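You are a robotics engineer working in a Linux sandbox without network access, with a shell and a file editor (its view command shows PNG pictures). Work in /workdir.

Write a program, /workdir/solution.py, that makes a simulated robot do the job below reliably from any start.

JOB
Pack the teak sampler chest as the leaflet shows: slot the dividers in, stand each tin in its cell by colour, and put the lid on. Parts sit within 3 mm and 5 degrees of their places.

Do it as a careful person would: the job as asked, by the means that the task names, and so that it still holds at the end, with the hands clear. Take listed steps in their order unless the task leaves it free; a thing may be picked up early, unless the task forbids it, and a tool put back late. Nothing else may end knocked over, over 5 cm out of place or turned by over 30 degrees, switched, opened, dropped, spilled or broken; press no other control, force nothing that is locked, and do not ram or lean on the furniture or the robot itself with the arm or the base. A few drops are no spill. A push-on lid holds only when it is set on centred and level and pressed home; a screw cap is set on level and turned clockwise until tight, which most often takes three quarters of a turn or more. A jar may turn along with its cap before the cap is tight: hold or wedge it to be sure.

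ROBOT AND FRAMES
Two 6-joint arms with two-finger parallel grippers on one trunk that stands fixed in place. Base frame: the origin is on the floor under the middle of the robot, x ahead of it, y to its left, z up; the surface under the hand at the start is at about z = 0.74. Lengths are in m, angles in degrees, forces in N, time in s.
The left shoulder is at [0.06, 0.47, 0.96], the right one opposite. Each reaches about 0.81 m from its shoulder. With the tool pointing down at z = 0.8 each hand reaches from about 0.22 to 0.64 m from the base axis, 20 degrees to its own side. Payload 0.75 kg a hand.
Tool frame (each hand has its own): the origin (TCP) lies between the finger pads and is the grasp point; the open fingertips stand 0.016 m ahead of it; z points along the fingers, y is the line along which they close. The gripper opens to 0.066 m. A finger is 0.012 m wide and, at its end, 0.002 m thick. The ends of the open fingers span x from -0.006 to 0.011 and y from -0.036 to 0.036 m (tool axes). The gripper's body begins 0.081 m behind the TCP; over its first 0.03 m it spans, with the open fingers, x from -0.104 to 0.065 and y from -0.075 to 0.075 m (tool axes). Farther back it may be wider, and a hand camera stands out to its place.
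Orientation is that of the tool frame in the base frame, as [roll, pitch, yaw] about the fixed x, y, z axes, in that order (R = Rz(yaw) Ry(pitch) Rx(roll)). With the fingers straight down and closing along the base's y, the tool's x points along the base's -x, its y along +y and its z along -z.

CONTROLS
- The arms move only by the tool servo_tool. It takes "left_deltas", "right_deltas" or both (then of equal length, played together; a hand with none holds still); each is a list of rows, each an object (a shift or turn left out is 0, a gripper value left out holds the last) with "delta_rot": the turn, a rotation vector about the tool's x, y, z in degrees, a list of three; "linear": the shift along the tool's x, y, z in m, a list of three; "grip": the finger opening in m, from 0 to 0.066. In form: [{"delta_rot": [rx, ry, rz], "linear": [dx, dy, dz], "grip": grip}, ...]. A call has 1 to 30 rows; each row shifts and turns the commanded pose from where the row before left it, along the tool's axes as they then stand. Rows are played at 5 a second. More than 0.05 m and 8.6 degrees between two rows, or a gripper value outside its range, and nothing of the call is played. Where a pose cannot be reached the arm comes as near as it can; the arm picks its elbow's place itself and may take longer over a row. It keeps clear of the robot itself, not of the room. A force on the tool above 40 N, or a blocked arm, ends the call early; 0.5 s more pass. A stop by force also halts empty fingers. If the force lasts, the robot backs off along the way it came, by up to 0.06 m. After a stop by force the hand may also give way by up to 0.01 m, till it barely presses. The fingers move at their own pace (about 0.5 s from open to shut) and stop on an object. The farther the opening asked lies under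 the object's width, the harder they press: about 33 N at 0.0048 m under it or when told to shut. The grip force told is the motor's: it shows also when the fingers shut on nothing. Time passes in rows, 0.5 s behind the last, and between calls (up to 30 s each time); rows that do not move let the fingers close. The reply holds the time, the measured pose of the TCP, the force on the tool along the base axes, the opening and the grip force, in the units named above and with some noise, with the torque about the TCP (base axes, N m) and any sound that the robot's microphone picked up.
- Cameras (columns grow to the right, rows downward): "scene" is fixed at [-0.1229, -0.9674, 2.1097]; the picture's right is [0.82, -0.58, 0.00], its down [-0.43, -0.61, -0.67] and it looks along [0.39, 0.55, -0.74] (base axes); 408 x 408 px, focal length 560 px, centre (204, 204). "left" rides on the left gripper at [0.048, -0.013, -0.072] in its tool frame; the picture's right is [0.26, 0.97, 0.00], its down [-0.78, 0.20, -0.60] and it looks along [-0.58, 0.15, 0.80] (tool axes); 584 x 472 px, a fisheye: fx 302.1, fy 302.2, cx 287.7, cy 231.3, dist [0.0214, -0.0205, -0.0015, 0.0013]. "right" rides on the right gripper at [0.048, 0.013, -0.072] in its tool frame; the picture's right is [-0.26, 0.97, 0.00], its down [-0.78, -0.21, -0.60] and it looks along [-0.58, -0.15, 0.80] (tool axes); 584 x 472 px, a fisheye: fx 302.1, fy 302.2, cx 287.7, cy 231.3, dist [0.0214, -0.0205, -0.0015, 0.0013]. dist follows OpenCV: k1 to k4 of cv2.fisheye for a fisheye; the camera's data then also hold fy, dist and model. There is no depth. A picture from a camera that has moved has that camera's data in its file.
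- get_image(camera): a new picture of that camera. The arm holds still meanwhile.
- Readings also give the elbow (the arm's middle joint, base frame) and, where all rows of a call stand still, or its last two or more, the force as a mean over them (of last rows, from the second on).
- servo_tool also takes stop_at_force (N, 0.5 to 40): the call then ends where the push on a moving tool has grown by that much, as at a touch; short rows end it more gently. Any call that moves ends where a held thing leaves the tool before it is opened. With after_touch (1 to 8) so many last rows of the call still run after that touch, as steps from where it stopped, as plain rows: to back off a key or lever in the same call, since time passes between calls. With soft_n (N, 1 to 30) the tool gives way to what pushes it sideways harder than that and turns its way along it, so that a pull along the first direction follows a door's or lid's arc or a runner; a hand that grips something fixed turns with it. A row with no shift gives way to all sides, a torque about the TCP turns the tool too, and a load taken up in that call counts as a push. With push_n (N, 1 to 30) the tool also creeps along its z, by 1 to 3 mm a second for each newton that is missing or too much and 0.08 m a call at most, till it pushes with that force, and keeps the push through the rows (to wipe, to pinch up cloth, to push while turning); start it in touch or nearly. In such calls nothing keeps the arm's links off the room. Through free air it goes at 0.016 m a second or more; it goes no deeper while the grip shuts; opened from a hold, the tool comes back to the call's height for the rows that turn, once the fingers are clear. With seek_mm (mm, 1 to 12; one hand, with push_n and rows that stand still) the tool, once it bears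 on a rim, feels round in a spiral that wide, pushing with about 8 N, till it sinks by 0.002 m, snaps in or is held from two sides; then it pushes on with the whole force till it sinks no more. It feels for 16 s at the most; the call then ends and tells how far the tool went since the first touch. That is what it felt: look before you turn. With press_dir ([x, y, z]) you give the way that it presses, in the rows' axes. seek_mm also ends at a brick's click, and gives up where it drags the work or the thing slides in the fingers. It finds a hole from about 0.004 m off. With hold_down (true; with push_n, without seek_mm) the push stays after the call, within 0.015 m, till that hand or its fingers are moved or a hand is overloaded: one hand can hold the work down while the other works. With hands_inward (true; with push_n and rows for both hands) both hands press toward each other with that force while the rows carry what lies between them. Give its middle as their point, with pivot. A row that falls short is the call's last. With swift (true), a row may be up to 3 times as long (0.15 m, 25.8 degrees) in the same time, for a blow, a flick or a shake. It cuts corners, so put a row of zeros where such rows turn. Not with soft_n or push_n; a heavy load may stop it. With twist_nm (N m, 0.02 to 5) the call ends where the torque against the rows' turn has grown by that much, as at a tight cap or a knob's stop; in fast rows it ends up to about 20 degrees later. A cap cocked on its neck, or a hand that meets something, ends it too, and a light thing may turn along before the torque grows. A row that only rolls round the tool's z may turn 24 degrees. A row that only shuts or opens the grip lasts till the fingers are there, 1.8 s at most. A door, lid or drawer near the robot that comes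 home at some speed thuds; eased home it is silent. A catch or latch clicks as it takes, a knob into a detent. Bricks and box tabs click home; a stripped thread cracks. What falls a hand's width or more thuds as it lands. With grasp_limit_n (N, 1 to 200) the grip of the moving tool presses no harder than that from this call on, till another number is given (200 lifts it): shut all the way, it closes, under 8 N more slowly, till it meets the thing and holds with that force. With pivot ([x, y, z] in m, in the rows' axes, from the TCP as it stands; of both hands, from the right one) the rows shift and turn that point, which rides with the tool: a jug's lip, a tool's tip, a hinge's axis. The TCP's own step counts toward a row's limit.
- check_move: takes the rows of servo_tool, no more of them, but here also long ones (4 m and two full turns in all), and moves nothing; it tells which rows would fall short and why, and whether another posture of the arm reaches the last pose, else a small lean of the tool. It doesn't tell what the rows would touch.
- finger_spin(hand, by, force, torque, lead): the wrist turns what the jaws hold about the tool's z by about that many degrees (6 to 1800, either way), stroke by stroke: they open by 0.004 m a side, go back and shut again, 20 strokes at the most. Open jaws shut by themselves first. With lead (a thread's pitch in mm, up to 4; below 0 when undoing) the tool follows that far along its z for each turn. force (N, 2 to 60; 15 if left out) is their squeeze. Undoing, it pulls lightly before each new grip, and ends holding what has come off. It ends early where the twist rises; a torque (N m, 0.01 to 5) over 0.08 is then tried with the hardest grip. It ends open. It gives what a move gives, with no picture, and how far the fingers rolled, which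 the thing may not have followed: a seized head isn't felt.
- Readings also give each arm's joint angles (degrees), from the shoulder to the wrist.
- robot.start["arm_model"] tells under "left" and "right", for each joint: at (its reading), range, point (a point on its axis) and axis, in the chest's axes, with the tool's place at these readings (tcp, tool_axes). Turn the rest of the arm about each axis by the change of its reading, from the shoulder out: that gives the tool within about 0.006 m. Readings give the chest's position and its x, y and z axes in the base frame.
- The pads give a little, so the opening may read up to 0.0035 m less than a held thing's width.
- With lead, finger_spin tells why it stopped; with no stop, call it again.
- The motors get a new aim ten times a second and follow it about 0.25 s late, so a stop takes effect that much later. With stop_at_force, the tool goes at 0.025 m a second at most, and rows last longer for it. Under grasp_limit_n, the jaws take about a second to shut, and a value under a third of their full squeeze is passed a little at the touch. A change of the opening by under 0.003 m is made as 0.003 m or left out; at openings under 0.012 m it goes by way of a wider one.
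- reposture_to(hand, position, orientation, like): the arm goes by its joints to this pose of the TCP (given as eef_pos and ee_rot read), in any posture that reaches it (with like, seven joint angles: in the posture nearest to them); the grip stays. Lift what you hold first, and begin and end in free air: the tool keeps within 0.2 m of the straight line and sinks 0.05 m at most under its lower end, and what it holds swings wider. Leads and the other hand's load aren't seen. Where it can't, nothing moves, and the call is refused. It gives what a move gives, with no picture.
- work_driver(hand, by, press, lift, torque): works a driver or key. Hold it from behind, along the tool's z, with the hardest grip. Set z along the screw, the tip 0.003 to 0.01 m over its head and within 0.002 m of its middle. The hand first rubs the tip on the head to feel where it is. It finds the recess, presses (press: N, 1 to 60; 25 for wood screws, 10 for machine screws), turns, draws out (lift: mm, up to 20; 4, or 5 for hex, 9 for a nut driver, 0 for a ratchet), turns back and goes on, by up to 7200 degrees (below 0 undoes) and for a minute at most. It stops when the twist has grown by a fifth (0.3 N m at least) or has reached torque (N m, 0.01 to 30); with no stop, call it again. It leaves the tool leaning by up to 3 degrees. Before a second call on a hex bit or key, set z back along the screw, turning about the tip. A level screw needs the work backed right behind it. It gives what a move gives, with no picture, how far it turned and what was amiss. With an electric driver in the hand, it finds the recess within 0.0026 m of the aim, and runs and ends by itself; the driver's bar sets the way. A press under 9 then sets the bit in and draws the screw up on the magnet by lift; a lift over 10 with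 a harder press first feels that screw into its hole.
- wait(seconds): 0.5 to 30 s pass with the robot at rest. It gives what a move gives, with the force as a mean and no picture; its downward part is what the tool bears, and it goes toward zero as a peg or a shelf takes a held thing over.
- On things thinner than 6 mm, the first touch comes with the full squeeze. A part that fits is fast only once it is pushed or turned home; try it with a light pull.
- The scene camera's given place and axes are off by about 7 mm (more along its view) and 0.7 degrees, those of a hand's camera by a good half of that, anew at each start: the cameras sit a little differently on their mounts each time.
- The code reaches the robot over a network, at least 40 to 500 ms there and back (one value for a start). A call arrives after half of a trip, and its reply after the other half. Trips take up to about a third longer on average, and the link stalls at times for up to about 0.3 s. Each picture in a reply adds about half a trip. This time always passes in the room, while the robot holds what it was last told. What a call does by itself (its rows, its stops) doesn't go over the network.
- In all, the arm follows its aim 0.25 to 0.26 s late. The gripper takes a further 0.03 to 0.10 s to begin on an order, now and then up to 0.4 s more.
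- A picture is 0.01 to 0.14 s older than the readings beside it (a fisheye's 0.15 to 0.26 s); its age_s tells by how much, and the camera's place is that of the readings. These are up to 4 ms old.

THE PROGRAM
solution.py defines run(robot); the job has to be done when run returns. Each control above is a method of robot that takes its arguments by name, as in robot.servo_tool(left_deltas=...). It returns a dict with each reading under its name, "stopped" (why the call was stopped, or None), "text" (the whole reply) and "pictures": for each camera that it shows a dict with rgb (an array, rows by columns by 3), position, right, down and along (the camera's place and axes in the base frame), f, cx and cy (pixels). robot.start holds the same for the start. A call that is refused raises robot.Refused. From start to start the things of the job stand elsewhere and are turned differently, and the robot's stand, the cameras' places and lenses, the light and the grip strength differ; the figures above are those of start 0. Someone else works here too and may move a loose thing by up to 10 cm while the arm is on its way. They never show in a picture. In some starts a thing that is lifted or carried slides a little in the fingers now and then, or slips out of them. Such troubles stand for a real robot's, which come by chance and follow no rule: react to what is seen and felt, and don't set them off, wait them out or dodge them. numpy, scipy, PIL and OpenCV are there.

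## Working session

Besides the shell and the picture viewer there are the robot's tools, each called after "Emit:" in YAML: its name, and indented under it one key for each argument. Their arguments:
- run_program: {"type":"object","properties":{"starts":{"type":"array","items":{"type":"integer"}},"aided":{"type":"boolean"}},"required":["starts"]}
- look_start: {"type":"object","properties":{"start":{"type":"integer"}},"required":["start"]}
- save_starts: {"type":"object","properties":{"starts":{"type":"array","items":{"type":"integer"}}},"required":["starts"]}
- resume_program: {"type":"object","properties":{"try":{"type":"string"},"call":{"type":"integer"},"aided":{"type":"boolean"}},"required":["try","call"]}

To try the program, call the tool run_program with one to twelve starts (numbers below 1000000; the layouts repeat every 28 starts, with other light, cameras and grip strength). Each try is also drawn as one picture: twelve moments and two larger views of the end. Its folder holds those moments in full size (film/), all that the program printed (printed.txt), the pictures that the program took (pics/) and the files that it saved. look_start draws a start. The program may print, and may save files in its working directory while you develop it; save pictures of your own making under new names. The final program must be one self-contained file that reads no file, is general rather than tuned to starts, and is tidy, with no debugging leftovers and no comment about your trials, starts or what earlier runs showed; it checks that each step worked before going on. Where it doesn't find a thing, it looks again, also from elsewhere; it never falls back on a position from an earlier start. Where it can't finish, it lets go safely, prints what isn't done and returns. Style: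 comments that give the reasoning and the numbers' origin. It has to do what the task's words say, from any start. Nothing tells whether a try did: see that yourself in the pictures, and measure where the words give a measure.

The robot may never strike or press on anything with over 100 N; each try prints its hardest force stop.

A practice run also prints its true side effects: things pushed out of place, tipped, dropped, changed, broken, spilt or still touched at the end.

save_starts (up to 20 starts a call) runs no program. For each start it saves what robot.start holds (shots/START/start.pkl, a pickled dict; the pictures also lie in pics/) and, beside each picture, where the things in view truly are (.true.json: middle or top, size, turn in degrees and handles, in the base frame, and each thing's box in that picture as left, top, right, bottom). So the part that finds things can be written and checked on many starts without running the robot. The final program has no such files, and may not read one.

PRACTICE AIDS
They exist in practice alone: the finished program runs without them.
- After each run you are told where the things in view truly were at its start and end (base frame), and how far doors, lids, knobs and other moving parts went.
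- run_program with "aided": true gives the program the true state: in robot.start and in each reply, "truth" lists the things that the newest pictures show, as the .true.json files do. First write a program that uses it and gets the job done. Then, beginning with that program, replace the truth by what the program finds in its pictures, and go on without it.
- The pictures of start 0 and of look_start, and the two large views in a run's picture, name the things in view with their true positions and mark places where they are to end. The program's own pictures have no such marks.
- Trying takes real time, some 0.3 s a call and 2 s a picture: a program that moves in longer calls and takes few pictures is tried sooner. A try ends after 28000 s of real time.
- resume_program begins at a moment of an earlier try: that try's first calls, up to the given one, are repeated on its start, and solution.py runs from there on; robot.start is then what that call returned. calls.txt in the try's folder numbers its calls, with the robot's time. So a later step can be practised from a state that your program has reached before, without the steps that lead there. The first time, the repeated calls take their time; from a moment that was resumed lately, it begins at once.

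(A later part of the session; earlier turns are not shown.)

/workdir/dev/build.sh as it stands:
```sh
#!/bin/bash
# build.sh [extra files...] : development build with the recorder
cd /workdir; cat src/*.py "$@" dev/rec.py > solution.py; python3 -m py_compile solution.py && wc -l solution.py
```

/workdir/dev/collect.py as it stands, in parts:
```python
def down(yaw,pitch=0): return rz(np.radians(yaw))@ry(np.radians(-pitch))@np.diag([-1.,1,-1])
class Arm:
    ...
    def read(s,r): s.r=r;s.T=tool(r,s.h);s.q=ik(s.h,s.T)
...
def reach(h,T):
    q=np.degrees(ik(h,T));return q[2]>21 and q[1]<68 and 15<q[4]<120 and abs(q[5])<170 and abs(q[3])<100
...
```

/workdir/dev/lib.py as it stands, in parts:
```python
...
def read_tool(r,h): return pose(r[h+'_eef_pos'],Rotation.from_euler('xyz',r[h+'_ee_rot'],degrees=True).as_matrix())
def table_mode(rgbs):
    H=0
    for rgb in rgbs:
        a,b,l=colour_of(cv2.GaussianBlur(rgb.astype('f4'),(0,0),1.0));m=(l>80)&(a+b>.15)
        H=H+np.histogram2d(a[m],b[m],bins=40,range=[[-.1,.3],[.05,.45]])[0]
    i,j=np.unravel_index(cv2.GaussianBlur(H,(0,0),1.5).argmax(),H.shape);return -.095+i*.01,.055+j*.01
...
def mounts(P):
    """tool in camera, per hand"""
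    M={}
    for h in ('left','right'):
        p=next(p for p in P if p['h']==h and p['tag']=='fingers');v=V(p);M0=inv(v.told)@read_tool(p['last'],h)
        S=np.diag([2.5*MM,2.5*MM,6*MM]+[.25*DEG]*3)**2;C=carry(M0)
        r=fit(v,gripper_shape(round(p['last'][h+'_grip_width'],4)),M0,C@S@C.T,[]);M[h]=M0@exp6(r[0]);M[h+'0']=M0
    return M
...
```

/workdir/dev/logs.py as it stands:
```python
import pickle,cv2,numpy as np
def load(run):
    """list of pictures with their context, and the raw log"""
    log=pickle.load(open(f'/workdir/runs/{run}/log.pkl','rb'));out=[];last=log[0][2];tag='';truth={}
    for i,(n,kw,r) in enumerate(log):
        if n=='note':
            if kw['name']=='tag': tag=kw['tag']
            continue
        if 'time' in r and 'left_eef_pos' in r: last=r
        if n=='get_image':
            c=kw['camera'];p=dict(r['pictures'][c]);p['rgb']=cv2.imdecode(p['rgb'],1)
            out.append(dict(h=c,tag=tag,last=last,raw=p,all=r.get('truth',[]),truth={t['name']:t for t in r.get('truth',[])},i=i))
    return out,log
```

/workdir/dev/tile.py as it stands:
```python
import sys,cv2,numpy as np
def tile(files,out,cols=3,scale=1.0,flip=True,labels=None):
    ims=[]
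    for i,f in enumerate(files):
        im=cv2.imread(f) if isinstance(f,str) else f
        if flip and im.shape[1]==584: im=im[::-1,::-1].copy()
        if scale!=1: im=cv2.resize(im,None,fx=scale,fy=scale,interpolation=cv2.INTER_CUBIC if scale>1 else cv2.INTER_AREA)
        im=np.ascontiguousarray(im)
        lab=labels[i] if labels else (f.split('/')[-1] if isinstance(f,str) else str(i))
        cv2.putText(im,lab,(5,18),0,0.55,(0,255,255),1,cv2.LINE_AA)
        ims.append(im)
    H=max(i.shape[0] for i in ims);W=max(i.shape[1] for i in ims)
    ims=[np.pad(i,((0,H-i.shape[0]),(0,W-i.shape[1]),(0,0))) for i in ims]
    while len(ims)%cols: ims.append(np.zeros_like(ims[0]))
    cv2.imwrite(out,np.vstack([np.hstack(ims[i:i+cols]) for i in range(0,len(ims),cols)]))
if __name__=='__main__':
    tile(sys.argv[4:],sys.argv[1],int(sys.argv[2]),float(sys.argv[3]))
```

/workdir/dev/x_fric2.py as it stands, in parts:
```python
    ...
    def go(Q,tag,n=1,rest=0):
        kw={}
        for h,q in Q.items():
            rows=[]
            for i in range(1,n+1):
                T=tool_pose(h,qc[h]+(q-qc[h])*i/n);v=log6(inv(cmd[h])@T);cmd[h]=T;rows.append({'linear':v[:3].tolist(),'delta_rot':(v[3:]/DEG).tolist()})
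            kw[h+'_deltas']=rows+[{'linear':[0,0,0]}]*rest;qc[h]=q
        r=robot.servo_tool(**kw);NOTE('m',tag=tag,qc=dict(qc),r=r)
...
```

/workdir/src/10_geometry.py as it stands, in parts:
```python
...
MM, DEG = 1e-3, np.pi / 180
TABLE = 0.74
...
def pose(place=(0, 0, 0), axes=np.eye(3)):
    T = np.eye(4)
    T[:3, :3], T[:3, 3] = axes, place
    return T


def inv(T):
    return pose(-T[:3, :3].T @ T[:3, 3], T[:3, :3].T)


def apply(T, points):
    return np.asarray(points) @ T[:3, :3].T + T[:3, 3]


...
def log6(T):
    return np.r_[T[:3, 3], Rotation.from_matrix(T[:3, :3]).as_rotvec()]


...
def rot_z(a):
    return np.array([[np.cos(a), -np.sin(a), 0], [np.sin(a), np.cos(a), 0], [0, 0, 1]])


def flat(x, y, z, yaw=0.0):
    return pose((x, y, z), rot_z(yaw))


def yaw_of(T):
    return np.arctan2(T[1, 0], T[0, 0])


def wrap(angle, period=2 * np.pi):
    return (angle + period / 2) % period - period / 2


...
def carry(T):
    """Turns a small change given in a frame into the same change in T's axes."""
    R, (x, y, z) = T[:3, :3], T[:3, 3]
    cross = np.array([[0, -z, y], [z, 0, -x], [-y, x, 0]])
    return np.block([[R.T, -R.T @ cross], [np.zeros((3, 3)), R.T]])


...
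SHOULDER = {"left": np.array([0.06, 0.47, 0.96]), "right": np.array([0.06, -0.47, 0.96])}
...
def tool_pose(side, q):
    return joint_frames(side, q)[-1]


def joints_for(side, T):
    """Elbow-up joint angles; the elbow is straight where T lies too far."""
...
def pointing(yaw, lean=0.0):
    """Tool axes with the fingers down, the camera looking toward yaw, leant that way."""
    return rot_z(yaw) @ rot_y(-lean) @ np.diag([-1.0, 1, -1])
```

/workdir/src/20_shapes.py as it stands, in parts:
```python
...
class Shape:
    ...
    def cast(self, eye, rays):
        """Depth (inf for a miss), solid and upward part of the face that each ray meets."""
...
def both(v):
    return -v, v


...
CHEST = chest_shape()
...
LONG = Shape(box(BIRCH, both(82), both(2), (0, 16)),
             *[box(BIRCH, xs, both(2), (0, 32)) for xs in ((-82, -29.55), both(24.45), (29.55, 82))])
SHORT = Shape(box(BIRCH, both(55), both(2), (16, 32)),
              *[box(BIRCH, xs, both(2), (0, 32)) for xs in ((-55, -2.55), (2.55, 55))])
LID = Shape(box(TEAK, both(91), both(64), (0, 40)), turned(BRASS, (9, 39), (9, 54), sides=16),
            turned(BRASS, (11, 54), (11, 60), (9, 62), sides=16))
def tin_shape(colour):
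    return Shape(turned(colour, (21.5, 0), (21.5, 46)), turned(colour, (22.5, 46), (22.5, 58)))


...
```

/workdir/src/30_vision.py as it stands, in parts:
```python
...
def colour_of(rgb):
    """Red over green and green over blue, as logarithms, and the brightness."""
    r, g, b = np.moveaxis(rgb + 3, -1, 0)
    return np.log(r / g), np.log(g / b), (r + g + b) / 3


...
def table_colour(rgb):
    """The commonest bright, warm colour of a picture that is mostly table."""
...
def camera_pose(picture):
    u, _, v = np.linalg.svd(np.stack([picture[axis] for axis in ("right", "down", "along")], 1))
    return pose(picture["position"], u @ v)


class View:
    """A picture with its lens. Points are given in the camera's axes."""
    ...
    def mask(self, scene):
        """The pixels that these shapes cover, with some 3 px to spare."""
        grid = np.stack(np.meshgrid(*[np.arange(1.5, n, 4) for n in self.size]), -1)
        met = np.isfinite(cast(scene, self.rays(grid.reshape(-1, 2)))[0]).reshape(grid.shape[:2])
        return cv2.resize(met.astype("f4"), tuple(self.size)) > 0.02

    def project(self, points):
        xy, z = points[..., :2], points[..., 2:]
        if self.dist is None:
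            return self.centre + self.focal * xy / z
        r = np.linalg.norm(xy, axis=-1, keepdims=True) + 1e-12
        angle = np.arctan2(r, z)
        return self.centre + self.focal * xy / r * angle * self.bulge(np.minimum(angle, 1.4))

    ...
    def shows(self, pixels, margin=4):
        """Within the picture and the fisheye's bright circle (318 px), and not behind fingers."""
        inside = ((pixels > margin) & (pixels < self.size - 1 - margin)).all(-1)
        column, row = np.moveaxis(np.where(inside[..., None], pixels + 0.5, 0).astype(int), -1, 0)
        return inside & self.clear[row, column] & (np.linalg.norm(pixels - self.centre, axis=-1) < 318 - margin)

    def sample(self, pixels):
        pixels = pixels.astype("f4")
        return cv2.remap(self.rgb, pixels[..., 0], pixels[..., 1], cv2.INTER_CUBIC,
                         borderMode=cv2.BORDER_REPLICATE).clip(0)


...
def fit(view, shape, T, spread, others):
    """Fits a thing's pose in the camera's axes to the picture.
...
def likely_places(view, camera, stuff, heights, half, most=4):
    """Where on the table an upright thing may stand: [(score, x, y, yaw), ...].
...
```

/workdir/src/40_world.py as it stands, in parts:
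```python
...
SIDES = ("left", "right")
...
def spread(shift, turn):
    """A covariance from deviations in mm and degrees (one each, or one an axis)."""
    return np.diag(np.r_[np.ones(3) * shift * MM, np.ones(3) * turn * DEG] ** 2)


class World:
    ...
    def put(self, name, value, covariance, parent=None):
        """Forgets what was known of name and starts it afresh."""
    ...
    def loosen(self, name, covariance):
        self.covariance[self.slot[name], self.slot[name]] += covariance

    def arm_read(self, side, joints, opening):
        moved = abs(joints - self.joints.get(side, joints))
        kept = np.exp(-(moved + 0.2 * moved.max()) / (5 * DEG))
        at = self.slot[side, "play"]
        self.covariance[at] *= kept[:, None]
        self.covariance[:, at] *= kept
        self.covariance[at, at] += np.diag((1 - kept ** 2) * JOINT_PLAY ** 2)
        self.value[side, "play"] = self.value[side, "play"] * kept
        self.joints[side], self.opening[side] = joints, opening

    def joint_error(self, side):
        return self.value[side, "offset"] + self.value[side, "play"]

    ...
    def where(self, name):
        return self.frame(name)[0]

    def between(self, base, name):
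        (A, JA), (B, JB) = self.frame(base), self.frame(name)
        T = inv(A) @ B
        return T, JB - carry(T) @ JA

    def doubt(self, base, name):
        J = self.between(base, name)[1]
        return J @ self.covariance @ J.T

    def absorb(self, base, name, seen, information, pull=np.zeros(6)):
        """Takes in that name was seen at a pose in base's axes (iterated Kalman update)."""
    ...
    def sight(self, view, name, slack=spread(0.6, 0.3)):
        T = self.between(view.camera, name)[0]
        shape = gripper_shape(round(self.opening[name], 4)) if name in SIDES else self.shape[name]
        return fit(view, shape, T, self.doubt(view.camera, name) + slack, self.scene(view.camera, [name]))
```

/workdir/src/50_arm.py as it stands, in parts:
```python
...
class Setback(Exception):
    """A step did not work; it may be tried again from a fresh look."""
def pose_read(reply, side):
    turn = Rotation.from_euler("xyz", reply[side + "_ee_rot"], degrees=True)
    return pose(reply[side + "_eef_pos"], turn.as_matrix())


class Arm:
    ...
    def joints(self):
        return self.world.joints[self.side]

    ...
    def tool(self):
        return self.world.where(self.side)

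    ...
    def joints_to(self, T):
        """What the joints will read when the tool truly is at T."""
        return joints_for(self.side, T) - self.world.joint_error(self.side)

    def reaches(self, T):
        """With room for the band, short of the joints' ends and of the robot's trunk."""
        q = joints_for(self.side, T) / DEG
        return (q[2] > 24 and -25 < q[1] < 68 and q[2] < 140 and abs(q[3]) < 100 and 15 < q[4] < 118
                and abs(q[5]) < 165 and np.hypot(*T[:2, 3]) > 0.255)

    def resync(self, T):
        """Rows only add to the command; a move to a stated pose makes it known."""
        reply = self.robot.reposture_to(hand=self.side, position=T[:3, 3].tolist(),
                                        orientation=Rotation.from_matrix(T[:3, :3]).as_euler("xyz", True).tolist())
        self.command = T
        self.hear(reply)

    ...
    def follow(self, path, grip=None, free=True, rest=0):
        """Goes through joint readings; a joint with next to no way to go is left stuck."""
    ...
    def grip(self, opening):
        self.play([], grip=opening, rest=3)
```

```bash
cd /workdir; cat > src/60_parts.py <<'E'


# ---------------------------------------------------------------------------
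# The parts, in the leaflet's order. The chest's x runs along it and its brass
# plate, the front, is on its -y side; cells are 54 mm apart, the floor at 13.
# ---------------------------------------------------------------------------

# shape; heights (mm) and half sizes (mm) of the footprint that is searched for;
# holds: (x, y, z of the fingertips in mm, the way the hand faces in degrees);
# width held and opening on the way down (mm); seat in the chest (mm); the ways
# the hand may face there; height (mm) of the foot where it enters the chest.
Part = namedtuple("Part", "shape heights half holds width opening seat facings entry")


def short_divider(x):
    """Held 18 mm off its middle, so that the fingers come down beside the long one."""
    return Part(SHORT, (8, 28), (55, 3), [(-18, 0, 19, 0), (18, 0, 19, 180)], 4, 30, (x, 0, 13), (90, -90), 48)


def tin(colour, column, row):
    """The fingers stand on the cell's diagonal, where the neighbours leave room."""
    return Part(tin_shape(colour), (44, 57), (21,), [(0, 0, 43, yaw) for yaw in range(0, 360, 15)],
                45, 66, (54 * column, 27 * row, 13), (45, 135, -45, -135), 48)


PARTS = {
    "chest": Part(CHEST, (5, 44), (88, 61), [(0, y, 25, yaw) for y in both(58) for yaw in (0, 180)]
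                  + [(x, 0, 25, yaw) for x in both(85) for yaw in (90, -90)], 12, 46, None, None, None),
    "long divider": Part(LONG, (8, 28), (82, 3), [(0, 0, 19, 0), (0, 0, 19, 180)], 4, 30, (0, 0, 13), (0, 180), 48),
    "first short divider": short_divider(-27),
    "second short divider": short_divider(27),
    "yellow tin": tin(YELLOW, -1, 1), "black tin": tin(BLACK, 0, 1), "red tin": tin(RED, 1, 1),
    "blue tin": tin(BLUE, -1, -1), "white tin": tin(WHITE, 0, -1), "green tin": tin(GREEN, 1, -1),
    "lid": Part(LID, (3, 39), (90, 63), [(0, 0, 45, 0), (0, 0, 45, 180)], 22, 50, (0, 0, 40), (0, 180), 48),
}
FINGERTIPS = np.array([3.7, 0, 16]) * MM
TRAY_FLOOR = TABLE + 4 * MM


def hold_pose(hold, lean):
    """The tool's pose in the thing's axes; it leans about the line along which it closes."""
    return pose(np.array(hold[:3]) * MM, pointing(hold[3] * DEG, lean * DEG)) @ pose(-FINGERTIPS)


def raised(T, by):
    return pose((0, 0, by)) @ T
E
cat > src/70_eyes.py <<'E'


# ---------------------------------------------------------------------------
# Looking for things and at them
# ---------------------------------------------------------------------------

CLEAR = 0.86    # height of an empty TCP that passes over everything (the tallest is at 0.82)
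FOUND = 0.4     # share of its outline that a thing shows at least where it really is
# Spots to look at; between them they cover the table in reach.
SPOTS = [(0.55, 0.02), (0.55, -0.27), (0.55, 0.3), (0.35, -0.02), (0.36, -0.25), (0.36, 0.25),
         (0.5, -0.47), (0.5, 0.47), (0.55, -0.12), (0.55, 0.14)]


class Eyes:
    def __init__(self, robot):
        self.robot, self.world = robot, World()
        self.arms = {side: Arm(robot, self.world, side, self.hear) for side in SIDES}
        self.hear(robot.start)
        self.mount, self.balance, self.front_known = {}, {}, False
        for side, arm in self.arms.items():
            self.mount[side] = inv(pose_read(robot.start, side)) @ camera_pose(robot.start["pictures"][side])
            self.world.put(arm.camera, self.mount[side], spread((3, 3, 6), 0.25), side)

    def hear(self, reply):
        for side in SIDES:
            self.world.arm_read(side, joints_for(side, pose_read(reply, side)), reply[side + "_grip_width"])

    def other(self, arm):
        return self.arms["left" if arm.side == "right" else "right"]

    def picture(self, arm, masked=True):
        picture = self.robot.get_image(camera=arm.side)["pictures"][arm.side]
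        if arm.side not in self.balance:
            self.balance[arm.side] = table_colour(picture["rgb"])
        view = View(arm.camera, picture, self.balance[arm.side])
        self.world.arm_read(arm.side, joints_for(arm.side, view.told @ inv(self.mount[arm.side])), arm.opening)
        if masked:
            view.clear = ~view.mask(self.world.scene(arm.camera, without=PARTS))
        return view

    def home(self, arm):
        return pose((0.27, np.sign(SHOULDER[arm.side][1]) * 0.33, 0.94), pointing(0))

    def begin(self):
        """Brings both arms to a known command, and measures the cameras' mounts on the fingers."""
        for arm in self.arms.values():
            arm.resync(self.home(arm))
            arm.grip(0.066)
            view = self.picture(arm, masked=False)
            self.world.absorb(arm.camera, arm.side, *self.world.sight(view, arm.side, 0)[:3])

    def travel(self, arm, T, height=CLEAR, **how):
        """Up, across and down."""
        here = arm.tool
        if np.linalg.norm(T[:2, 3] - here[:2, 3]) > 0.03 or arm.miss(T)[1] > 20 * DEG:
            if here[2, 3] < height - 0.008:
                arm.go(raised(here, height - here[2, 3]), pace=0.025)
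            if T[2, 3] < height - 0.008:
                arm.go(raised(T, height - T[2, 3]), **how)
        if not arm.go(T, **how):
            raise Setback(f"the {arm.side} arm was stopped")

    def park(self, arm):
        if arm.miss(self.home(arm))[0] > 0.03:
            self.travel(arm, self.home(arm), grip=0.066)

    def vantage(self, arm, spot, distance):
        """A pose from which the spot shows just under the gap between the open fingers."""
        target = np.array([*spot, TABLE + 0.03])
        toward = target - SHOULDER[arm.side]
        ray = np.array([-0.36, 0.13 * np.sign(SHOULDER[arm.side][1]), 0.92])
        for lean in (0, 8, 16, 24, 32):
            axes = pointing(np.arctan2(toward[1], toward[0]), lean * DEG)
            T = pose(target - axes @ (self.mount[arm.side][:3, 3] + distance * ray), axes)
            if arm.reaches(T):
                return T
        return None

    def see(self, view, names):
        """Fits the named things where they are thought to be; gives those that are there."""
        there = []
        for name in names:
            sighting = self.world.sight(view, name)
            NOTE("see", thing=name, sighting=sighting, before=self.world.between(view.camera, name)[0])
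            if sighting and sighting.share > FOUND:
                self.world.absorb(view.camera, name, *sighting[:3])
                there.append(name)
        if "chest" in there and not self.front_known:
            self.find_front(view)
        NOTE("state", eyes=self, view=view)
        return there

    def find_front(self, view):
        """Turns the chest's axes so that the brass plate is at -y, once a long side is in plain view."""
        T, scene = self.world.between(view.camera, "chest")[0], self.world.scene(view.camera)
        eye = inv(T)[:3, 3]
        side = np.sign(eye[1])
        points = apply(T, [(x * MM, side * 0.064, z * MM) for x in range(-20, 21, 2) for z in range(16, 27, 2)])
        distance, pixels = np.linalg.norm(points, axis=1), view.project(points)
        plain = view.shows(pixels) & (cast(scene, points / distance[:, None])[0] > distance - 2 * MM)
        if plain.mean() < 0.6 or abs(eye[1]) - 0.064 < 0.35 * distance.mean():
            return
        colours = view.sample(pixels[None, plain])[0]
        a, b, _ = colour_of(colours)
        red = np.median(a - 0.55 * b)
        NOTE("front", red=red, b=np.median(b), side=side)
        self.front_known = True
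        if (red < 0.04) == (side > 0):
            self.world.turn_about("chest")

    def spot(self, view, name):
        """Looks all over a picture for a thing that is not where it was, or not yet known."""
        part, world = PARTS[name], self.world
        floor = TABLE if name == "chest" else TRAY_FLOOR
        camera, scene = world.where(view.camera), world.scene(view.camera, [name])
        taken = [(inv(world.where(other)), shape) for other, shape in world.shape.items() if other != name]
        best = None
        for score, x, y, yaw in likely_places(view, camera, part.shape.stuff[0], floor + np.array(part.heights) * MM,
                                              np.array(part.half) * MM, most=6):
            if any((abs(apply(T, (x, y, floor))[:2]) < shape.corners.max(0)[:2] + 6 * MM).all()
                   and shape.stuff[0] == part.shape.stuff[0] for T, shape in taken):
                continue
            T = inv(camera) @ flat(x, y, floor, yaw)
            tilt = np.sqrt(np.diag(world.doubt(None, view.camera))[3:].max()) / DEG
            sighting = fit(view, part.shape, T, spread(5 + tilt, (0.5 + tilt, 0.5 + tilt, 5)), scene)
            NOTE("spot", thing=name, at=(score, x, y, yaw), sighting=sighting)
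            if sighting and score > 0.5 and sighting.share > FOUND + 0.1 and (not best or score + sighting.share > best[0]):
                best = score + sighting.share, sighting
        if best:
            T = camera @ best[1].pose
            world.shape[name] = part.shape
            world.put(name, flat(*T[:2, 3], floor, yaw_of(T)),
                      spread((60, 60, 0.2), (0.1, 0.1, 20)) if name == "chest" else spread((60, 60, 1.5), (0.5, 0.5, 20)))
            world.absorb(view.camera, name, *best[1][:3])
        return bool(best)

    def search(self, name):
        """Looks from one spot after another, first where the thing was last seen."""
        last = self.world.where(name)[:2, 3] if name in self.world.shape else None
        self.world.shape.pop(name, None)
        spots = SPOTS if last is None else [tuple(last), *sorted(SPOTS, key=lambda s: np.linalg.norm(s - last))]
        for distance in (0.32, 0.25):
            for spot in spots:
                arm = self.arms["left" if spot[1] > 0 else "right"]
                T = self.vantage(arm, spot, distance)
                if T is None or arm.held:
                    continue
                self.park(self.other(arm))
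                self.travel(arm, T, grip=0.066)
                view = self.picture(arm)
                self.see(view, [n for n in ("chest", "lid") if n in self.world.shape])
                for missing in sorted(PARTS, key=lambda n: n != "lid"):
                    if missing not in self.world.shape:
                        self.spot(view, missing)
                NOTE("state", eyes=self, view=view)
                if name in self.world.shape:
                    return
        raise Setback(f"the {name} is nowhere to be seen")
E
python3 - <<'E'
s=open('/workdir/src/40_world.py').read()
s=s.replace('''    def arm_read(''','''    def turn_about(self, name):
        """Turns a thing's axes by half a turn about its z."""
        at, half_turn = self.slot[name], flat(0, 0, 0, np.pi)
        self.value[name] = self.value[name] @ half_turn
        self.covariance[at] = carry(half_turn) @ self.covariance[at]
        self.covariance[:, at] = self.covariance[:, at] @ carry(half_turn).T

    def arm_read(''')
open('/workdir/src/40_world.py','w').write(s)
E
cat > src/80_job.py <<'E'


# ---------------------------------------------------------------------------
# The job
# ---------------------------------------------------------------------------

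# Where both arms reach every cell; the chest lies across, well onto the table.
BENCH = (0.315, -0.005)
Plan = namedtuple("Plan", "arm hold goal")


class Job(Eyes):
    def goals(self, name, hold):
        """The poses that a thing may end in when held so: the chest's in the base frame, else in the chest."""
        part = PARTS[name]
        if name == "chest":
            return [flat(*BENCH, TABLE, yaw) for yaw in both(np.pi / 2)]
        return [flat(*np.array(part.seat) * MM, (facing - hold[3]) * DEG) for facing in part.facings]

    def plan(self, name):
        """The arm, hold and goal with the least lean and twist that reach from start to end."""
        start, options = self.world.where(name), []
        base, rise = (np.eye(4), 0.03) if name == "chest" else (self.world.where("chest"), 0.075)
        for arm in self.arms.values():
            for hold in PARTS[name].holds:
                for lean in range(0, 41, 4):
                    G = hold_pose(hold, lean)
                    if not all(arm.reaches(raised(start @ G, z)) for z in (0, 0.075)):
                        continue
                    first = joints_for(arm.side, start @ G) / DEG
                    for goal in self.goals(name, hold):
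                        if not all(arm.reaches(raised(base @ goal @ G, z)) for z in (0, rise)):
                            continue
                        last = joints_for(arm.side, base @ goal @ G) / DEG
                        cost = lean + (abs(first[5]) + abs(last[5])) / 15 + 0.4 * max(0, 45 - min(first[2], last[2]))
                        if name == "chest":
                            cost += abs(last[5] - first[5] - last[0] + first[0]) / 8 + 6 * (hold[1] == 0)
                        options.append((cost, Plan(arm, G, goal)))
        if not options:
            raise Setback(f"the {name} is out of reach")
        return min(options, key=lambda option: option[0])[1]

    def pick(self, name):
        """Closes on a thing, looking at it at each stage of the way down."""
        part, world = PARTS[name], self.world
        if name not in world.shape:
            self.search(name)
        plan = self.plan(name)
        arm = plan.arm
        NOTE("phase", text=f"pick {name} {arm.side}")
        self.make_room(name, arm)
        top = part.shape.corners[:, 2].max() - apply(plan.hold, FINGERTIPS)[2]
        for above, tolerance, opening in ((0.075, 1, 66), (top + 0.012, 3 * MM, 66), (0, 1.5 * MM, part.opening)):
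            for _ in range(4):
                T = raised(world.where(name) @ plan.hold, above)
                if above > 0.05:
                    self.travel(arm, T, grip=0.066)
                    world.loosen(name, spread((3, 3, 0), (0, 0, 2)))
                else:
                    arm.go(T, pace=0.012, grip=opening * MM)
                    world.loosen(name, spread((0.5, 0.5, 0), (0, 0, 0.3)))
                if not self.see(self.picture(arm), [name]):
                    arm.go(raised(arm.tool, 0.075 - above))
                    self.search(name)
                    raise Setback(f"the {name} was not where it had been")
                shift, turn = arm.miss(raised(world.where(name) @ plan.hold, above))
                if shift < tolerance and turn < 500 * tolerance * 2 * DEG:
                    break
        held = world.between(arm.side, name)[0]
        arm.grip(0.0)
        NOTE("phase", text=f"gripped {arm.opening / MM:.1f} miss {shift / MM:.1f} {turn / DEG:.1f}")
        if not -3.6 * MM < arm.opening - part.width * MM < 1.5 * MM:
            arm.grip(part.opening * MM)
            raise Setback(f"the fingers missed the {name}")
        arm.held = name
        held[1, 3] -= apply(held, apply(plan.hold, FINGERTIPS))[1]
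        world.put(name, held, spread(1.0, 1.5), arm.side)
        return plan

    def make_room(self, name, arm):
        if "tin" in name or name == "chest":
            self.park(self.other(arm))
        else:
            self.post(self.other(arm))

    def post(self, arm):
        """Stations the free hand where its camera sees the chest from the side, clear of the other."""
        chest, sign = self.world.where("chest")[:2, 3], np.sign(SHOULDER[arm.side][1])
        facing = -sign * 60 * DEG
        T = pose((*(chest - 0.235 * rot_z(facing)[:2, 0]), 0.84), pointing(facing + sign * 3 * DEG, 14 * DEG))
        if arm.miss(T)[0] > 0.02:
            self.travel(arm, T, grip=0.066)

    def let_go(self, arm, opening, lift):
        arm.grip(opening)
        arm.held = None
        arm.go(raised(arm.tool, lift), pace=0.012, free=False)

    def chest_on_bench(self):
        chest = self.world.where("chest")
        return np.linalg.norm(chest[:2, 3] - BENCH) < 0.015 and abs(wrap(yaw_of(chest) - np.pi / 2, np.pi)) < 6 * DEG

    def fetch_chest(self):
        """Takes the chest by a wall and moves it, just clear of the table, to the bench."""
        world = self.world
        arm, hold, goal = self.pick("chest")
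        start = arm.tool
        G = inv(world.value["chest"])
        arm.go(raised(start, 0.025), pace=0.01, free=False)
        # Its corners would sweep the trays if it were turned before it is out from between them.
        arm.go(pose((min(0, 0.37 - world.where("chest")[0, 3]), 0, 0.025)) @ start, pace=0.02, free=False)
        arm.go(raised(goal @ G, 0.025), pace=0.02, free=False)
        arm.go(raised(goal @ G, 0.002), pace=0.008, free=False)
        T = world.where("chest")
        world.put("chest", flat(*T[:2, 3], TABLE, yaw_of(T)), spread((8, 8, 0.2), (0.1, 0.1, 5)))
        self.let_go(arm, 0.04, 0.08)
        self.inspect(arm)

    def inspect(self, arm, names=()):
        """Looks down into the chest; gives those of the named parts that show where they should."""
        self.travel(arm, self.vantage(arm, self.world.where("chest")[:2, 3], 0.22), grip=0.066)
        self.world.loosen("chest", spread((3, 3, 0), (0, 0, 2)))
        there = self.see(self.picture(arm), ["chest", *names])
        if "chest" not in there:
            self.search("chest")
        return there

    def ready_chest(self):
        if "chest" not in self.world.shape:
            self.search("chest")
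        for _ in range(3):
            if not self.chest_on_bench():
                self.fetch_chest()
        if not self.front_known:
            self.park(self.arms["left"])
            self.post(self.arms["right"])
            self.see(self.picture(self.arms["right"]), ["chest"])
        if not (self.chest_on_bench() and self.front_known):
            raise Setback("the chest is not ready")

    def watch(self, arm, name, both_eyes):
        """Measures the held part and the chest anew."""
        there = self.see(self.picture(arm), [name] if name == "lid" else ["chest", name])
        if both_eyes:
            there += self.see(self.picture(self.other(arm)), ["chest", name])
        if name not in there or "chest" not in there:
            raise Setback(f"lost sight of the {name} or the chest")

    def off_seat(self, name, goal):
        return log6(inv(goal) @ self.world.between("chest", name)[0])

    def tool_for(self, name, goal, above):
        return self.world.where("chest") @ raised(goal, above) @ inv(self.world.value[name])

    def place(self, name, plan):
        part, world, (arm, _, goal) = PARTS[name], self.world, plan
        depth = (part.entry - part.seat[2]) * MM
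        observed = "tin" not in name
        arm.go(raised(arm.tool, 0.08), pace=0.015, free=False)
        world.loosen(name, spread(1, 2))
        if not self.see(self.picture(arm), [name]):
            raise Setback(f"the {name} is not in the hand")
        NOTE("phase", text=f"carry {name}")
        over = 0.04 if "divider" not in name else 0.015
        self.travel(arm, self.tool_for(name, goal, depth + over), height=arm.tool[2, 3], pace=0.025)
        world.loosen(name, spread(1, 1))
        world.loosen("chest", spread((2, 2, 0), (0, 0, 1)))
        self.watch(arm, name, observed)
        arm.go(self.tool_for(name, goal, depth + 0.012), pace=0.008)
        tight = np.array({"tin": (1, 1), "lid": (0.5, 0.5)}.get(name[-3:], (0.7, 0.35))) * MM
        for attempt in range(6):
            for step in range(10):
                q = arm.joints_to(self.tool_for(name, goal, depth))
                q[1] -= 0.55 * DEG
                if abs(q[1] - arm.joints[1]) < 0.15 * DEG:
                    q[1] = arm.joints[1]
                arm.follow([q])
                self.watch(arm, name, observed and (step == 0 or name == "lid"))
                true = arm.joints + world.joint_error(arm.side)
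                off = [log6(inv(world.where("chest") @ raised(goal, depth)) @ tool_pose(arm.side, true + [0, d, 0, 0, 0, 0])
                            @ world.value[name]) for d in (0, DEG)]
                dip = off[0][2] / (off[0][2] - off[1][2])
                entry = off[0] + dip * (off[1] - off[0])
                half = np.array(part.half * 2 if len(part.half) == 1 else part.half) * MM
                miss = abs(entry[:2]) + half[::-1] * abs(entry[5]) * observed
                NOTE("phase", text=f"  hover {off[0][2] / MM:.1f} entry {(entry[:2] / MM).round(2)} {(entry[3:] / DEG).round(2)} miss {(miss / MM).round(2)}")
                if (miss < tight * (1 + 0.1 * step)).all():
                    break
            arm.follow([arm.joints + [0, (dip + 0.6) * DEG * t, 0, 0, 0, 0] for t in (0.33, 0.67, 1)], free=False, rest=1)
            reached = self.off_seat(name, goal)[2] - depth
            world.loosen(name, spread(0.5, 1))
            world.loosen("chest", spread((0.5, 0.5, 0), (0, 0, 0.3)))
            self.watch(arm, name, observed)
            off = self.off_seat(name, goal)
            NOTE("phase", text=f"  dipped {reached / MM:.1f} seen {(off[2] - depth) / MM:.1f} {(off[:2] / MM).round(2)} {(off[3:] / DEG).round(2)}")
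            if off[2] + half[0] * abs(off[4]) + half[1] * abs(off[3]) < depth - 1 * MM:
                break
            arm.go(raised(arm.tool, 0.006), free=False)
        else:
            raise Setback(f"the {name} does not go in")
        arm.go(self.tool_for(name, goal, -0.003), pace=0.005, free=False, rest=1)
        NOTE("phase", text=f"  pushed {(self.off_seat(name, goal)[:3] / MM).round(1)}")
        world.loosen(name, spread(0.5, 1))
        world.loosen("chest", spread((1, 1, 0), (0, 0, 0.5)))
        self.see(self.picture(self.other(arm) if name == "lid" else arm), ["chest", name])
        off = self.off_seat(name, goal)
        NOTE("phase", text=f"  seen {(off[:3] / MM).round(1)} {(off[3:] / DEG).round(2)}")
        world.put(name, goal @ pose(off[:3] * (1, 1, 0)), spread(1.5, 1), "chest")
        self.let_go(arm, (part.width + 7) * MM, 0.05)
        if name == "lid":
            there = self.see(self.picture(self.other(arm)), ["chest", name])
        else:
            there = self.inspect(arm, [name])
        off = self.off_seat(name, goal)
        NOTE("phase", text=f"  final {there} {(off[:3] / MM).round(1)} {(off[3:] / DEG).round(2)}")


def run(robot):
    job = Job(robot)
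    job.begin()
    for name in list(PARTS)[1:]:
        for _ in range(3):
            try:
                job.ready_chest()
                job.place(name, job.pick(name))
                break
            except Setback as setback:
                NOTE("phase", text=f"SETBACK {setback}")
                if any(arm.held for arm in job.arms.values()):
                    print(setback)
                    return
    for arm in job.arms.values():
        job.park(arm)
E
cat > dev/rec.py <<'E'


# ---- development recorder (not part of the final program) ----
import pickle as _pk, traceback as _tb, copy as _cp
class _Rec:
    def __init__(s,robot):
        s._r=robot; s.start=robot.start; s.Refused=robot.Refused; s.log=[('start',{},s._strip(robot.start))]; s.calls=0
    def _strip(s,r):
        r=dict(r)
        if 'pictures' in r: r['pictures']={c:{k:(v if k!='rgb' else cv2.imencode('.png',v)[1]) for k,v in p.items()} for c,p in r['pictures'].items()}
        return r
    def note(s,name,**kw):
        if name=='state':
            e=kw.pop('eyes');w=e.world;v=kw.pop('view')
            kw=dict(camera=v.camera,balance=e.balance[v.camera[0]],value=dict(w.value),parent=dict(w.parent),joints=dict(w.joints),opening=dict(w.opening),known=list(w.shape),
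                    slot=dict(w.slot),covariance=w.covariance.astype('f4'),where={n:w.where(n) for n in [*w.shape,*SIDES]})
        if kw.get('sighting') is not None: kw['sighting']=kw['sighting']._asdict()
        s.log.append(('note',dict(kw,name=name,call=s.calls),None))
    def __getattr__(s,n):
        f=getattr(s._r,n)
        def g(**kw):
            r=f(**kw); s.calls+=1; s.log.append((n,kw,s._strip(r))); return r
        return g
_run=run
def run(robot):
    global NOTE
    rec=_Rec(robot); NOTE=rec.note
    try: _run(rec)
    except Exception: NOTE('phase',text=_tb.format_exc()); print(_tb.format_exc()[-400:])
    finally: _pk.dump(rec.log,open('log.pkl','wb'))
E
cat > dev/story.py <<'E'
import sys,pickle,glob,re,numpy as np
np.set_printoptions(suppress=True,linewidth=200,precision=2)
# story.py RUNGLOB [flags: s=see, p=spot, m=move, h=hover lines] [from call] [to call]
flags=sys.argv[2] if len(sys.argv)>2 else '';lo=int(sys.argv[3]) if len(sys.argv)>3 else 0;hi=int(sys.argv[4]) if len(sys.argv)>4 else 1e9
for d in sorted(glob.glob(f'/workdir/runs/{sys.argv[1]}')):
    print('==',d.split('/')[-1]);t=0
    for n,kw,r in pickle.load(open(d+'/log.pkl','rb')):
        if r and 'time' in r: t=r['time']
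        if r and lo<=0:
            for k in r:
                if 'sound' in k or 'microphone' in k or 'heard' in k: print('   SOUND',t,k,r[k])
        if n!='note' or not lo<=kw['call']<=hi: continue
        c=kw['call'];k=kw['name'];s=kw.get('sighting')
        if k=='phase' and ('h' in flags or not kw['text'].startswith('  hover')): print(c,kw['text'])
        if k=='stopped': print(c,'STOPPED',[l for l in kw['text'].split('\n') if not re.match(r'(left|right)_|chest |time',l)])
        if k=='front': print(c,'front',round(kw['red'],2),round(kw['b'],2),kw['side'])
        if k=='see' and ('s' in flags or not s or s['share']<.45): print(c,'    see',kw['thing'],s and (round(float(s['share']),2),int(s['points'])))
        if k=='spot' and 'p' in flags: print(c,'    spot',kw['thing'],np.array(kw['at']),s and (round(float(s['share']),2),int(s['points'])))
        if k=='move' and 'm' in flags: print(c,'    move',kw['side'][0],kw['rows'],'way',np.degrees(kw['way']),'miss',np.degrees(kw['miss']))
E
sed -i 's/^def table_mode/def NOTE(*a,**k): pass\ndef table_mode/' dev/lib.py; dev/build.sh
```

```text
1213 solution.py
```

Emit:
run_program:
  starts: [0,2]
  aided: true

```text
start 0: the program ran to its end; ended at 63 s after 71 calls; force stops 0; side effects: none; picture: runs/010_start0/film.png
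truly, at the start (base frame, m): teak chest middle [0.548, -0.022, 0.764], turned 7.0 degrees; long divider middle [0.587, 0.192, 0.76], turned 1.0 degrees; short divider middle [0.586, 0.232, 0.76], turned 1.0 degrees; short divider middle [0.588, 0.152, 0.76], turned 1.0 degrees; ginger tin middle [0.592, -0.311, 0.773], turned -50.0 degrees; smoked tin middle [0.52, -0.397, 0.773], turned -84.0 degrees; rosella tin middle [0.584, -0.233, 0.773], turned -67.0 degrees; oolong tin middle [0.512, -0.319, 0.773], turned -101.0 degrees; jasmine tin middle [0.6, -0.388, 0.773], turned -33.0 degrees; pandan tin middle [0.504, -0.242, 0.773], turned -118.0 degrees; teak lid middle [0.584, 0.333, 0.775], turned 1.0 degrees; tin tray middle [0.552, -0.315, 0.746], turned -84.0 degrees; woodwork tray middle [0.586, 0.267, 0.747], turned -89.0 degrees
truly, at the end (base frame, m): teak chest middle [0.316, -0.002, 0.764], turned 89.0 degrees; long divider middle [0.587, 0.192, 0.76], turned 1.0 degrees; short divider middle [0.586, 0.232, 0.76], turned 1.0 degrees; short divider middle [0.588, 0.152, 0.76], turned 1.0 degrees; ginger tin middle [0.592, -0.311, 0.773], turned -50.0 degrees; smoked tin middle [0.52, -0.397, 0.773], turned -84.0 degrees; rosella tin middle [0.584, -0.233, 0.773], turned -67.0 degrees; oolong tin middle [0.512, -0.319, 0.773], turned -101.0 degrees; jasmine tin middle [0.6, -0.388, 0.773], turned -33.0 degrees; pandan tin middle [0.504, -0.242, 0.773], turned -118.0 degrees; teak lid middle [0.584, 0.333, 0.775], turned 1.0 degrees; tin tray middle [0.552, -0.315, 0.746], turned -84.0 degrees; green t-shirt middle [0.517, 0.553, 0.777], its own corners (two of the hem, then the upper outer ends) [[0.507, 0.469, 0.742], [0.489, 0.56, 0.742], [0.618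, 0.569, 0.741], [0.442, 0.495, 0.741]], the middle of its top edge [0.586, 0.641, 0.747], 17% lying open; woodwork tray middle [0.586, 0.267, 0.747], turned -89.0 degrees

start 2: the program ran to its end; ended at 63 s after 68 calls; force stops 0; side effects: none; picture: runs/010_start2/film.png
truly, at the start (base frame, m): teak chest middle [0.57, 0.0, 0.764], turned 125.0 degrees; long divider middle [0.552, 0.255, 0.76], turned 1.0 degrees; short divider middle [0.551, 0.295, 0.76], turned 1.0 degrees; short divider middle [0.552, 0.215, 0.76], turned 1.0 degrees; ginger tin middle [0.578, -0.267, 0.773], turned -63.0 degrees; smoked tin middle [0.489, -0.335, 0.773], turned -97.0 degrees; rosella tin middle [0.587, -0.19, 0.773], turned -80.0 degrees; oolong tin middle [0.498, -0.258, 0.773], turned -114.0 degrees; jasmine tin middle [0.569, -0.345, 0.773], turned -46.0 degrees; pandan tin middle [0.507, -0.18, 0.773], turned -131.0 degrees; teak lid middle [0.549, 0.396, 0.775], turned 1.0 degrees; tin tray middle [0.538, -0.263, 0.746], turned -97.0 degrees; woodwork tray middle [0.55, 0.33, 0.747], turned -89.0 degrees
truly, at the end (base frame, m): teak chest middle [0.311, -0.012, 0.764], turned 90.0 degrees; long divider middle [0.552, 0.255, 0.76], turned 1.0 degrees; short divider middle [0.551, 0.295, 0.76], turned 1.0 degrees; short divider middle [0.552, 0.215, 0.76], turned 1.0 degrees; ginger tin middle [0.578, -0.267, 0.773], turned -63.0 degrees; smoked tin middle [0.489, -0.335, 0.773], turned -97.0 degrees; rosella tin middle [0.587, -0.19, 0.773], turned -80.0 degrees; oolong tin middle [0.498, -0.258, 0.773], turned -114.0 degrees; jasmine tin middle [0.569, -0.345, 0.773], turned -46.0 degrees; pandan tin middle [0.507, -0.18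, 0.773], turned -131.0 degrees; teak lid middle [0.549, 0.396, 0.775], turned 1.0 degrees; tin tray middle [0.538, -0.263, 0.746], turned -97.0 degrees; woodwork tray middle [0.55, 0.33, 0.747], turned -89.0 degrees; green t-shirt middle [0.517, 0.603, 0.777], its own corners (two of the hem, then the upper outer ends) [[0.507, 0.519, 0.742], [0.489, 0.61, 0.742], [0.618, 0.619, 0.741], [0.442, 0.545, 0.741]], the middle of its top edge [0.586, 0.691, 0.747], 17% lying open
```

```bash
cd /workdir; python3 dev/story.py '010*' h | cut -c1-200 | head -150
```

```text
== 010_start0
8 pick chest right
15     see chest (0.26, 309)
19 SETBACK the chest was not where it had been
19 pick chest right
32 gripped 11.8 miss 2.6 0.5
42 STOPPED ["right hand out of reach, approached as far as the arm can: row 1 (row 1: the arm would meet the robot's body; short by 0.012 m and 1.0 degrees)", "right joints allow a turn about the tool
42 SETBACK the right arm was stopped
43 SETBACK the chest is not ready
44 SETBACK the chest is not ready
45 SETBACK the chest is not ready
46 SETBACK the chest is not ready
47 SETBACK the chest is not ready
48 SETBACK the chest is not ready
49 SETBACK the chest is not ready
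50 SETBACK the chest is not ready
51 SETBACK the chest is not ready
52 SETBACK the chest is not ready
53 SETBACK the chest is not ready
54 SETBACK the chest is not ready
55 SETBACK the chest is not ready
56 SETBACK the chest is not ready
57 SETBACK the chest is not ready
58 SETBACK the chest is not ready
59 SETBACK the chest is not ready
60 SETBACK the chest is not ready
61 SETBACK the chest is not ready
62 SETBACK the chest is not ready
63 SETBACK the chest is not ready
64 SETBACK the chest is not ready
65 SETBACK the chest is not ready
66 SETBACK the chest is not ready
67 SETBACK the chest is not ready
68 SETBACK the chest is not ready
69 SETBACK the chest is not ready
70 SETBACK the chest is not ready
== 010_start2
8 pick chest left
27 gripped 11.6 miss 4.3 0.5
38 STOPPED ["right hand out of reach, approached as far as the arm can: row 1 (row 1: the arm would meet the robot's body; short by 0.017 m and 0.0 degrees)", "right joints allow a turn about the tool
38 SETBACK the right arm was stopped
39 SETBACK the chest is not ready
40 SETBACK the chest is not ready
41 SETBACK the chest is not ready
42 SETBACK the chest is not ready
43 SETBACK the chest is not ready
44 SETBACK the chest is not ready
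45 SETBACK the chest is not ready
46 SETBACK the chest is not ready
47 SETBACK the chest is not ready
48 SETBACK the chest is not ready
49 SETBACK the chest is not ready
50 SETBACK the chest is not ready
51 SETBACK the chest is not ready
52 SETBACK the chest is not ready
53 SETBACK the chest is not ready
54 SETBACK the chest is not ready
55 SETBACK the chest is not ready
56 SETBACK the chest is not ready
57 SETBACK the chest is not ready
58 SETBACK the chest is not ready
59 SETBACK the chest is not ready
60 SETBACK the chest is not ready
61 SETBACK the chest is not ready
62 SETBACK the chest is not ready
63 SETBACK the chest is not ready
64 SETBACK the chest is not ready
65 SETBACK the chest is not ready
66 SETBACK the chest is not ready
67 SETBACK the chest is not ready
```

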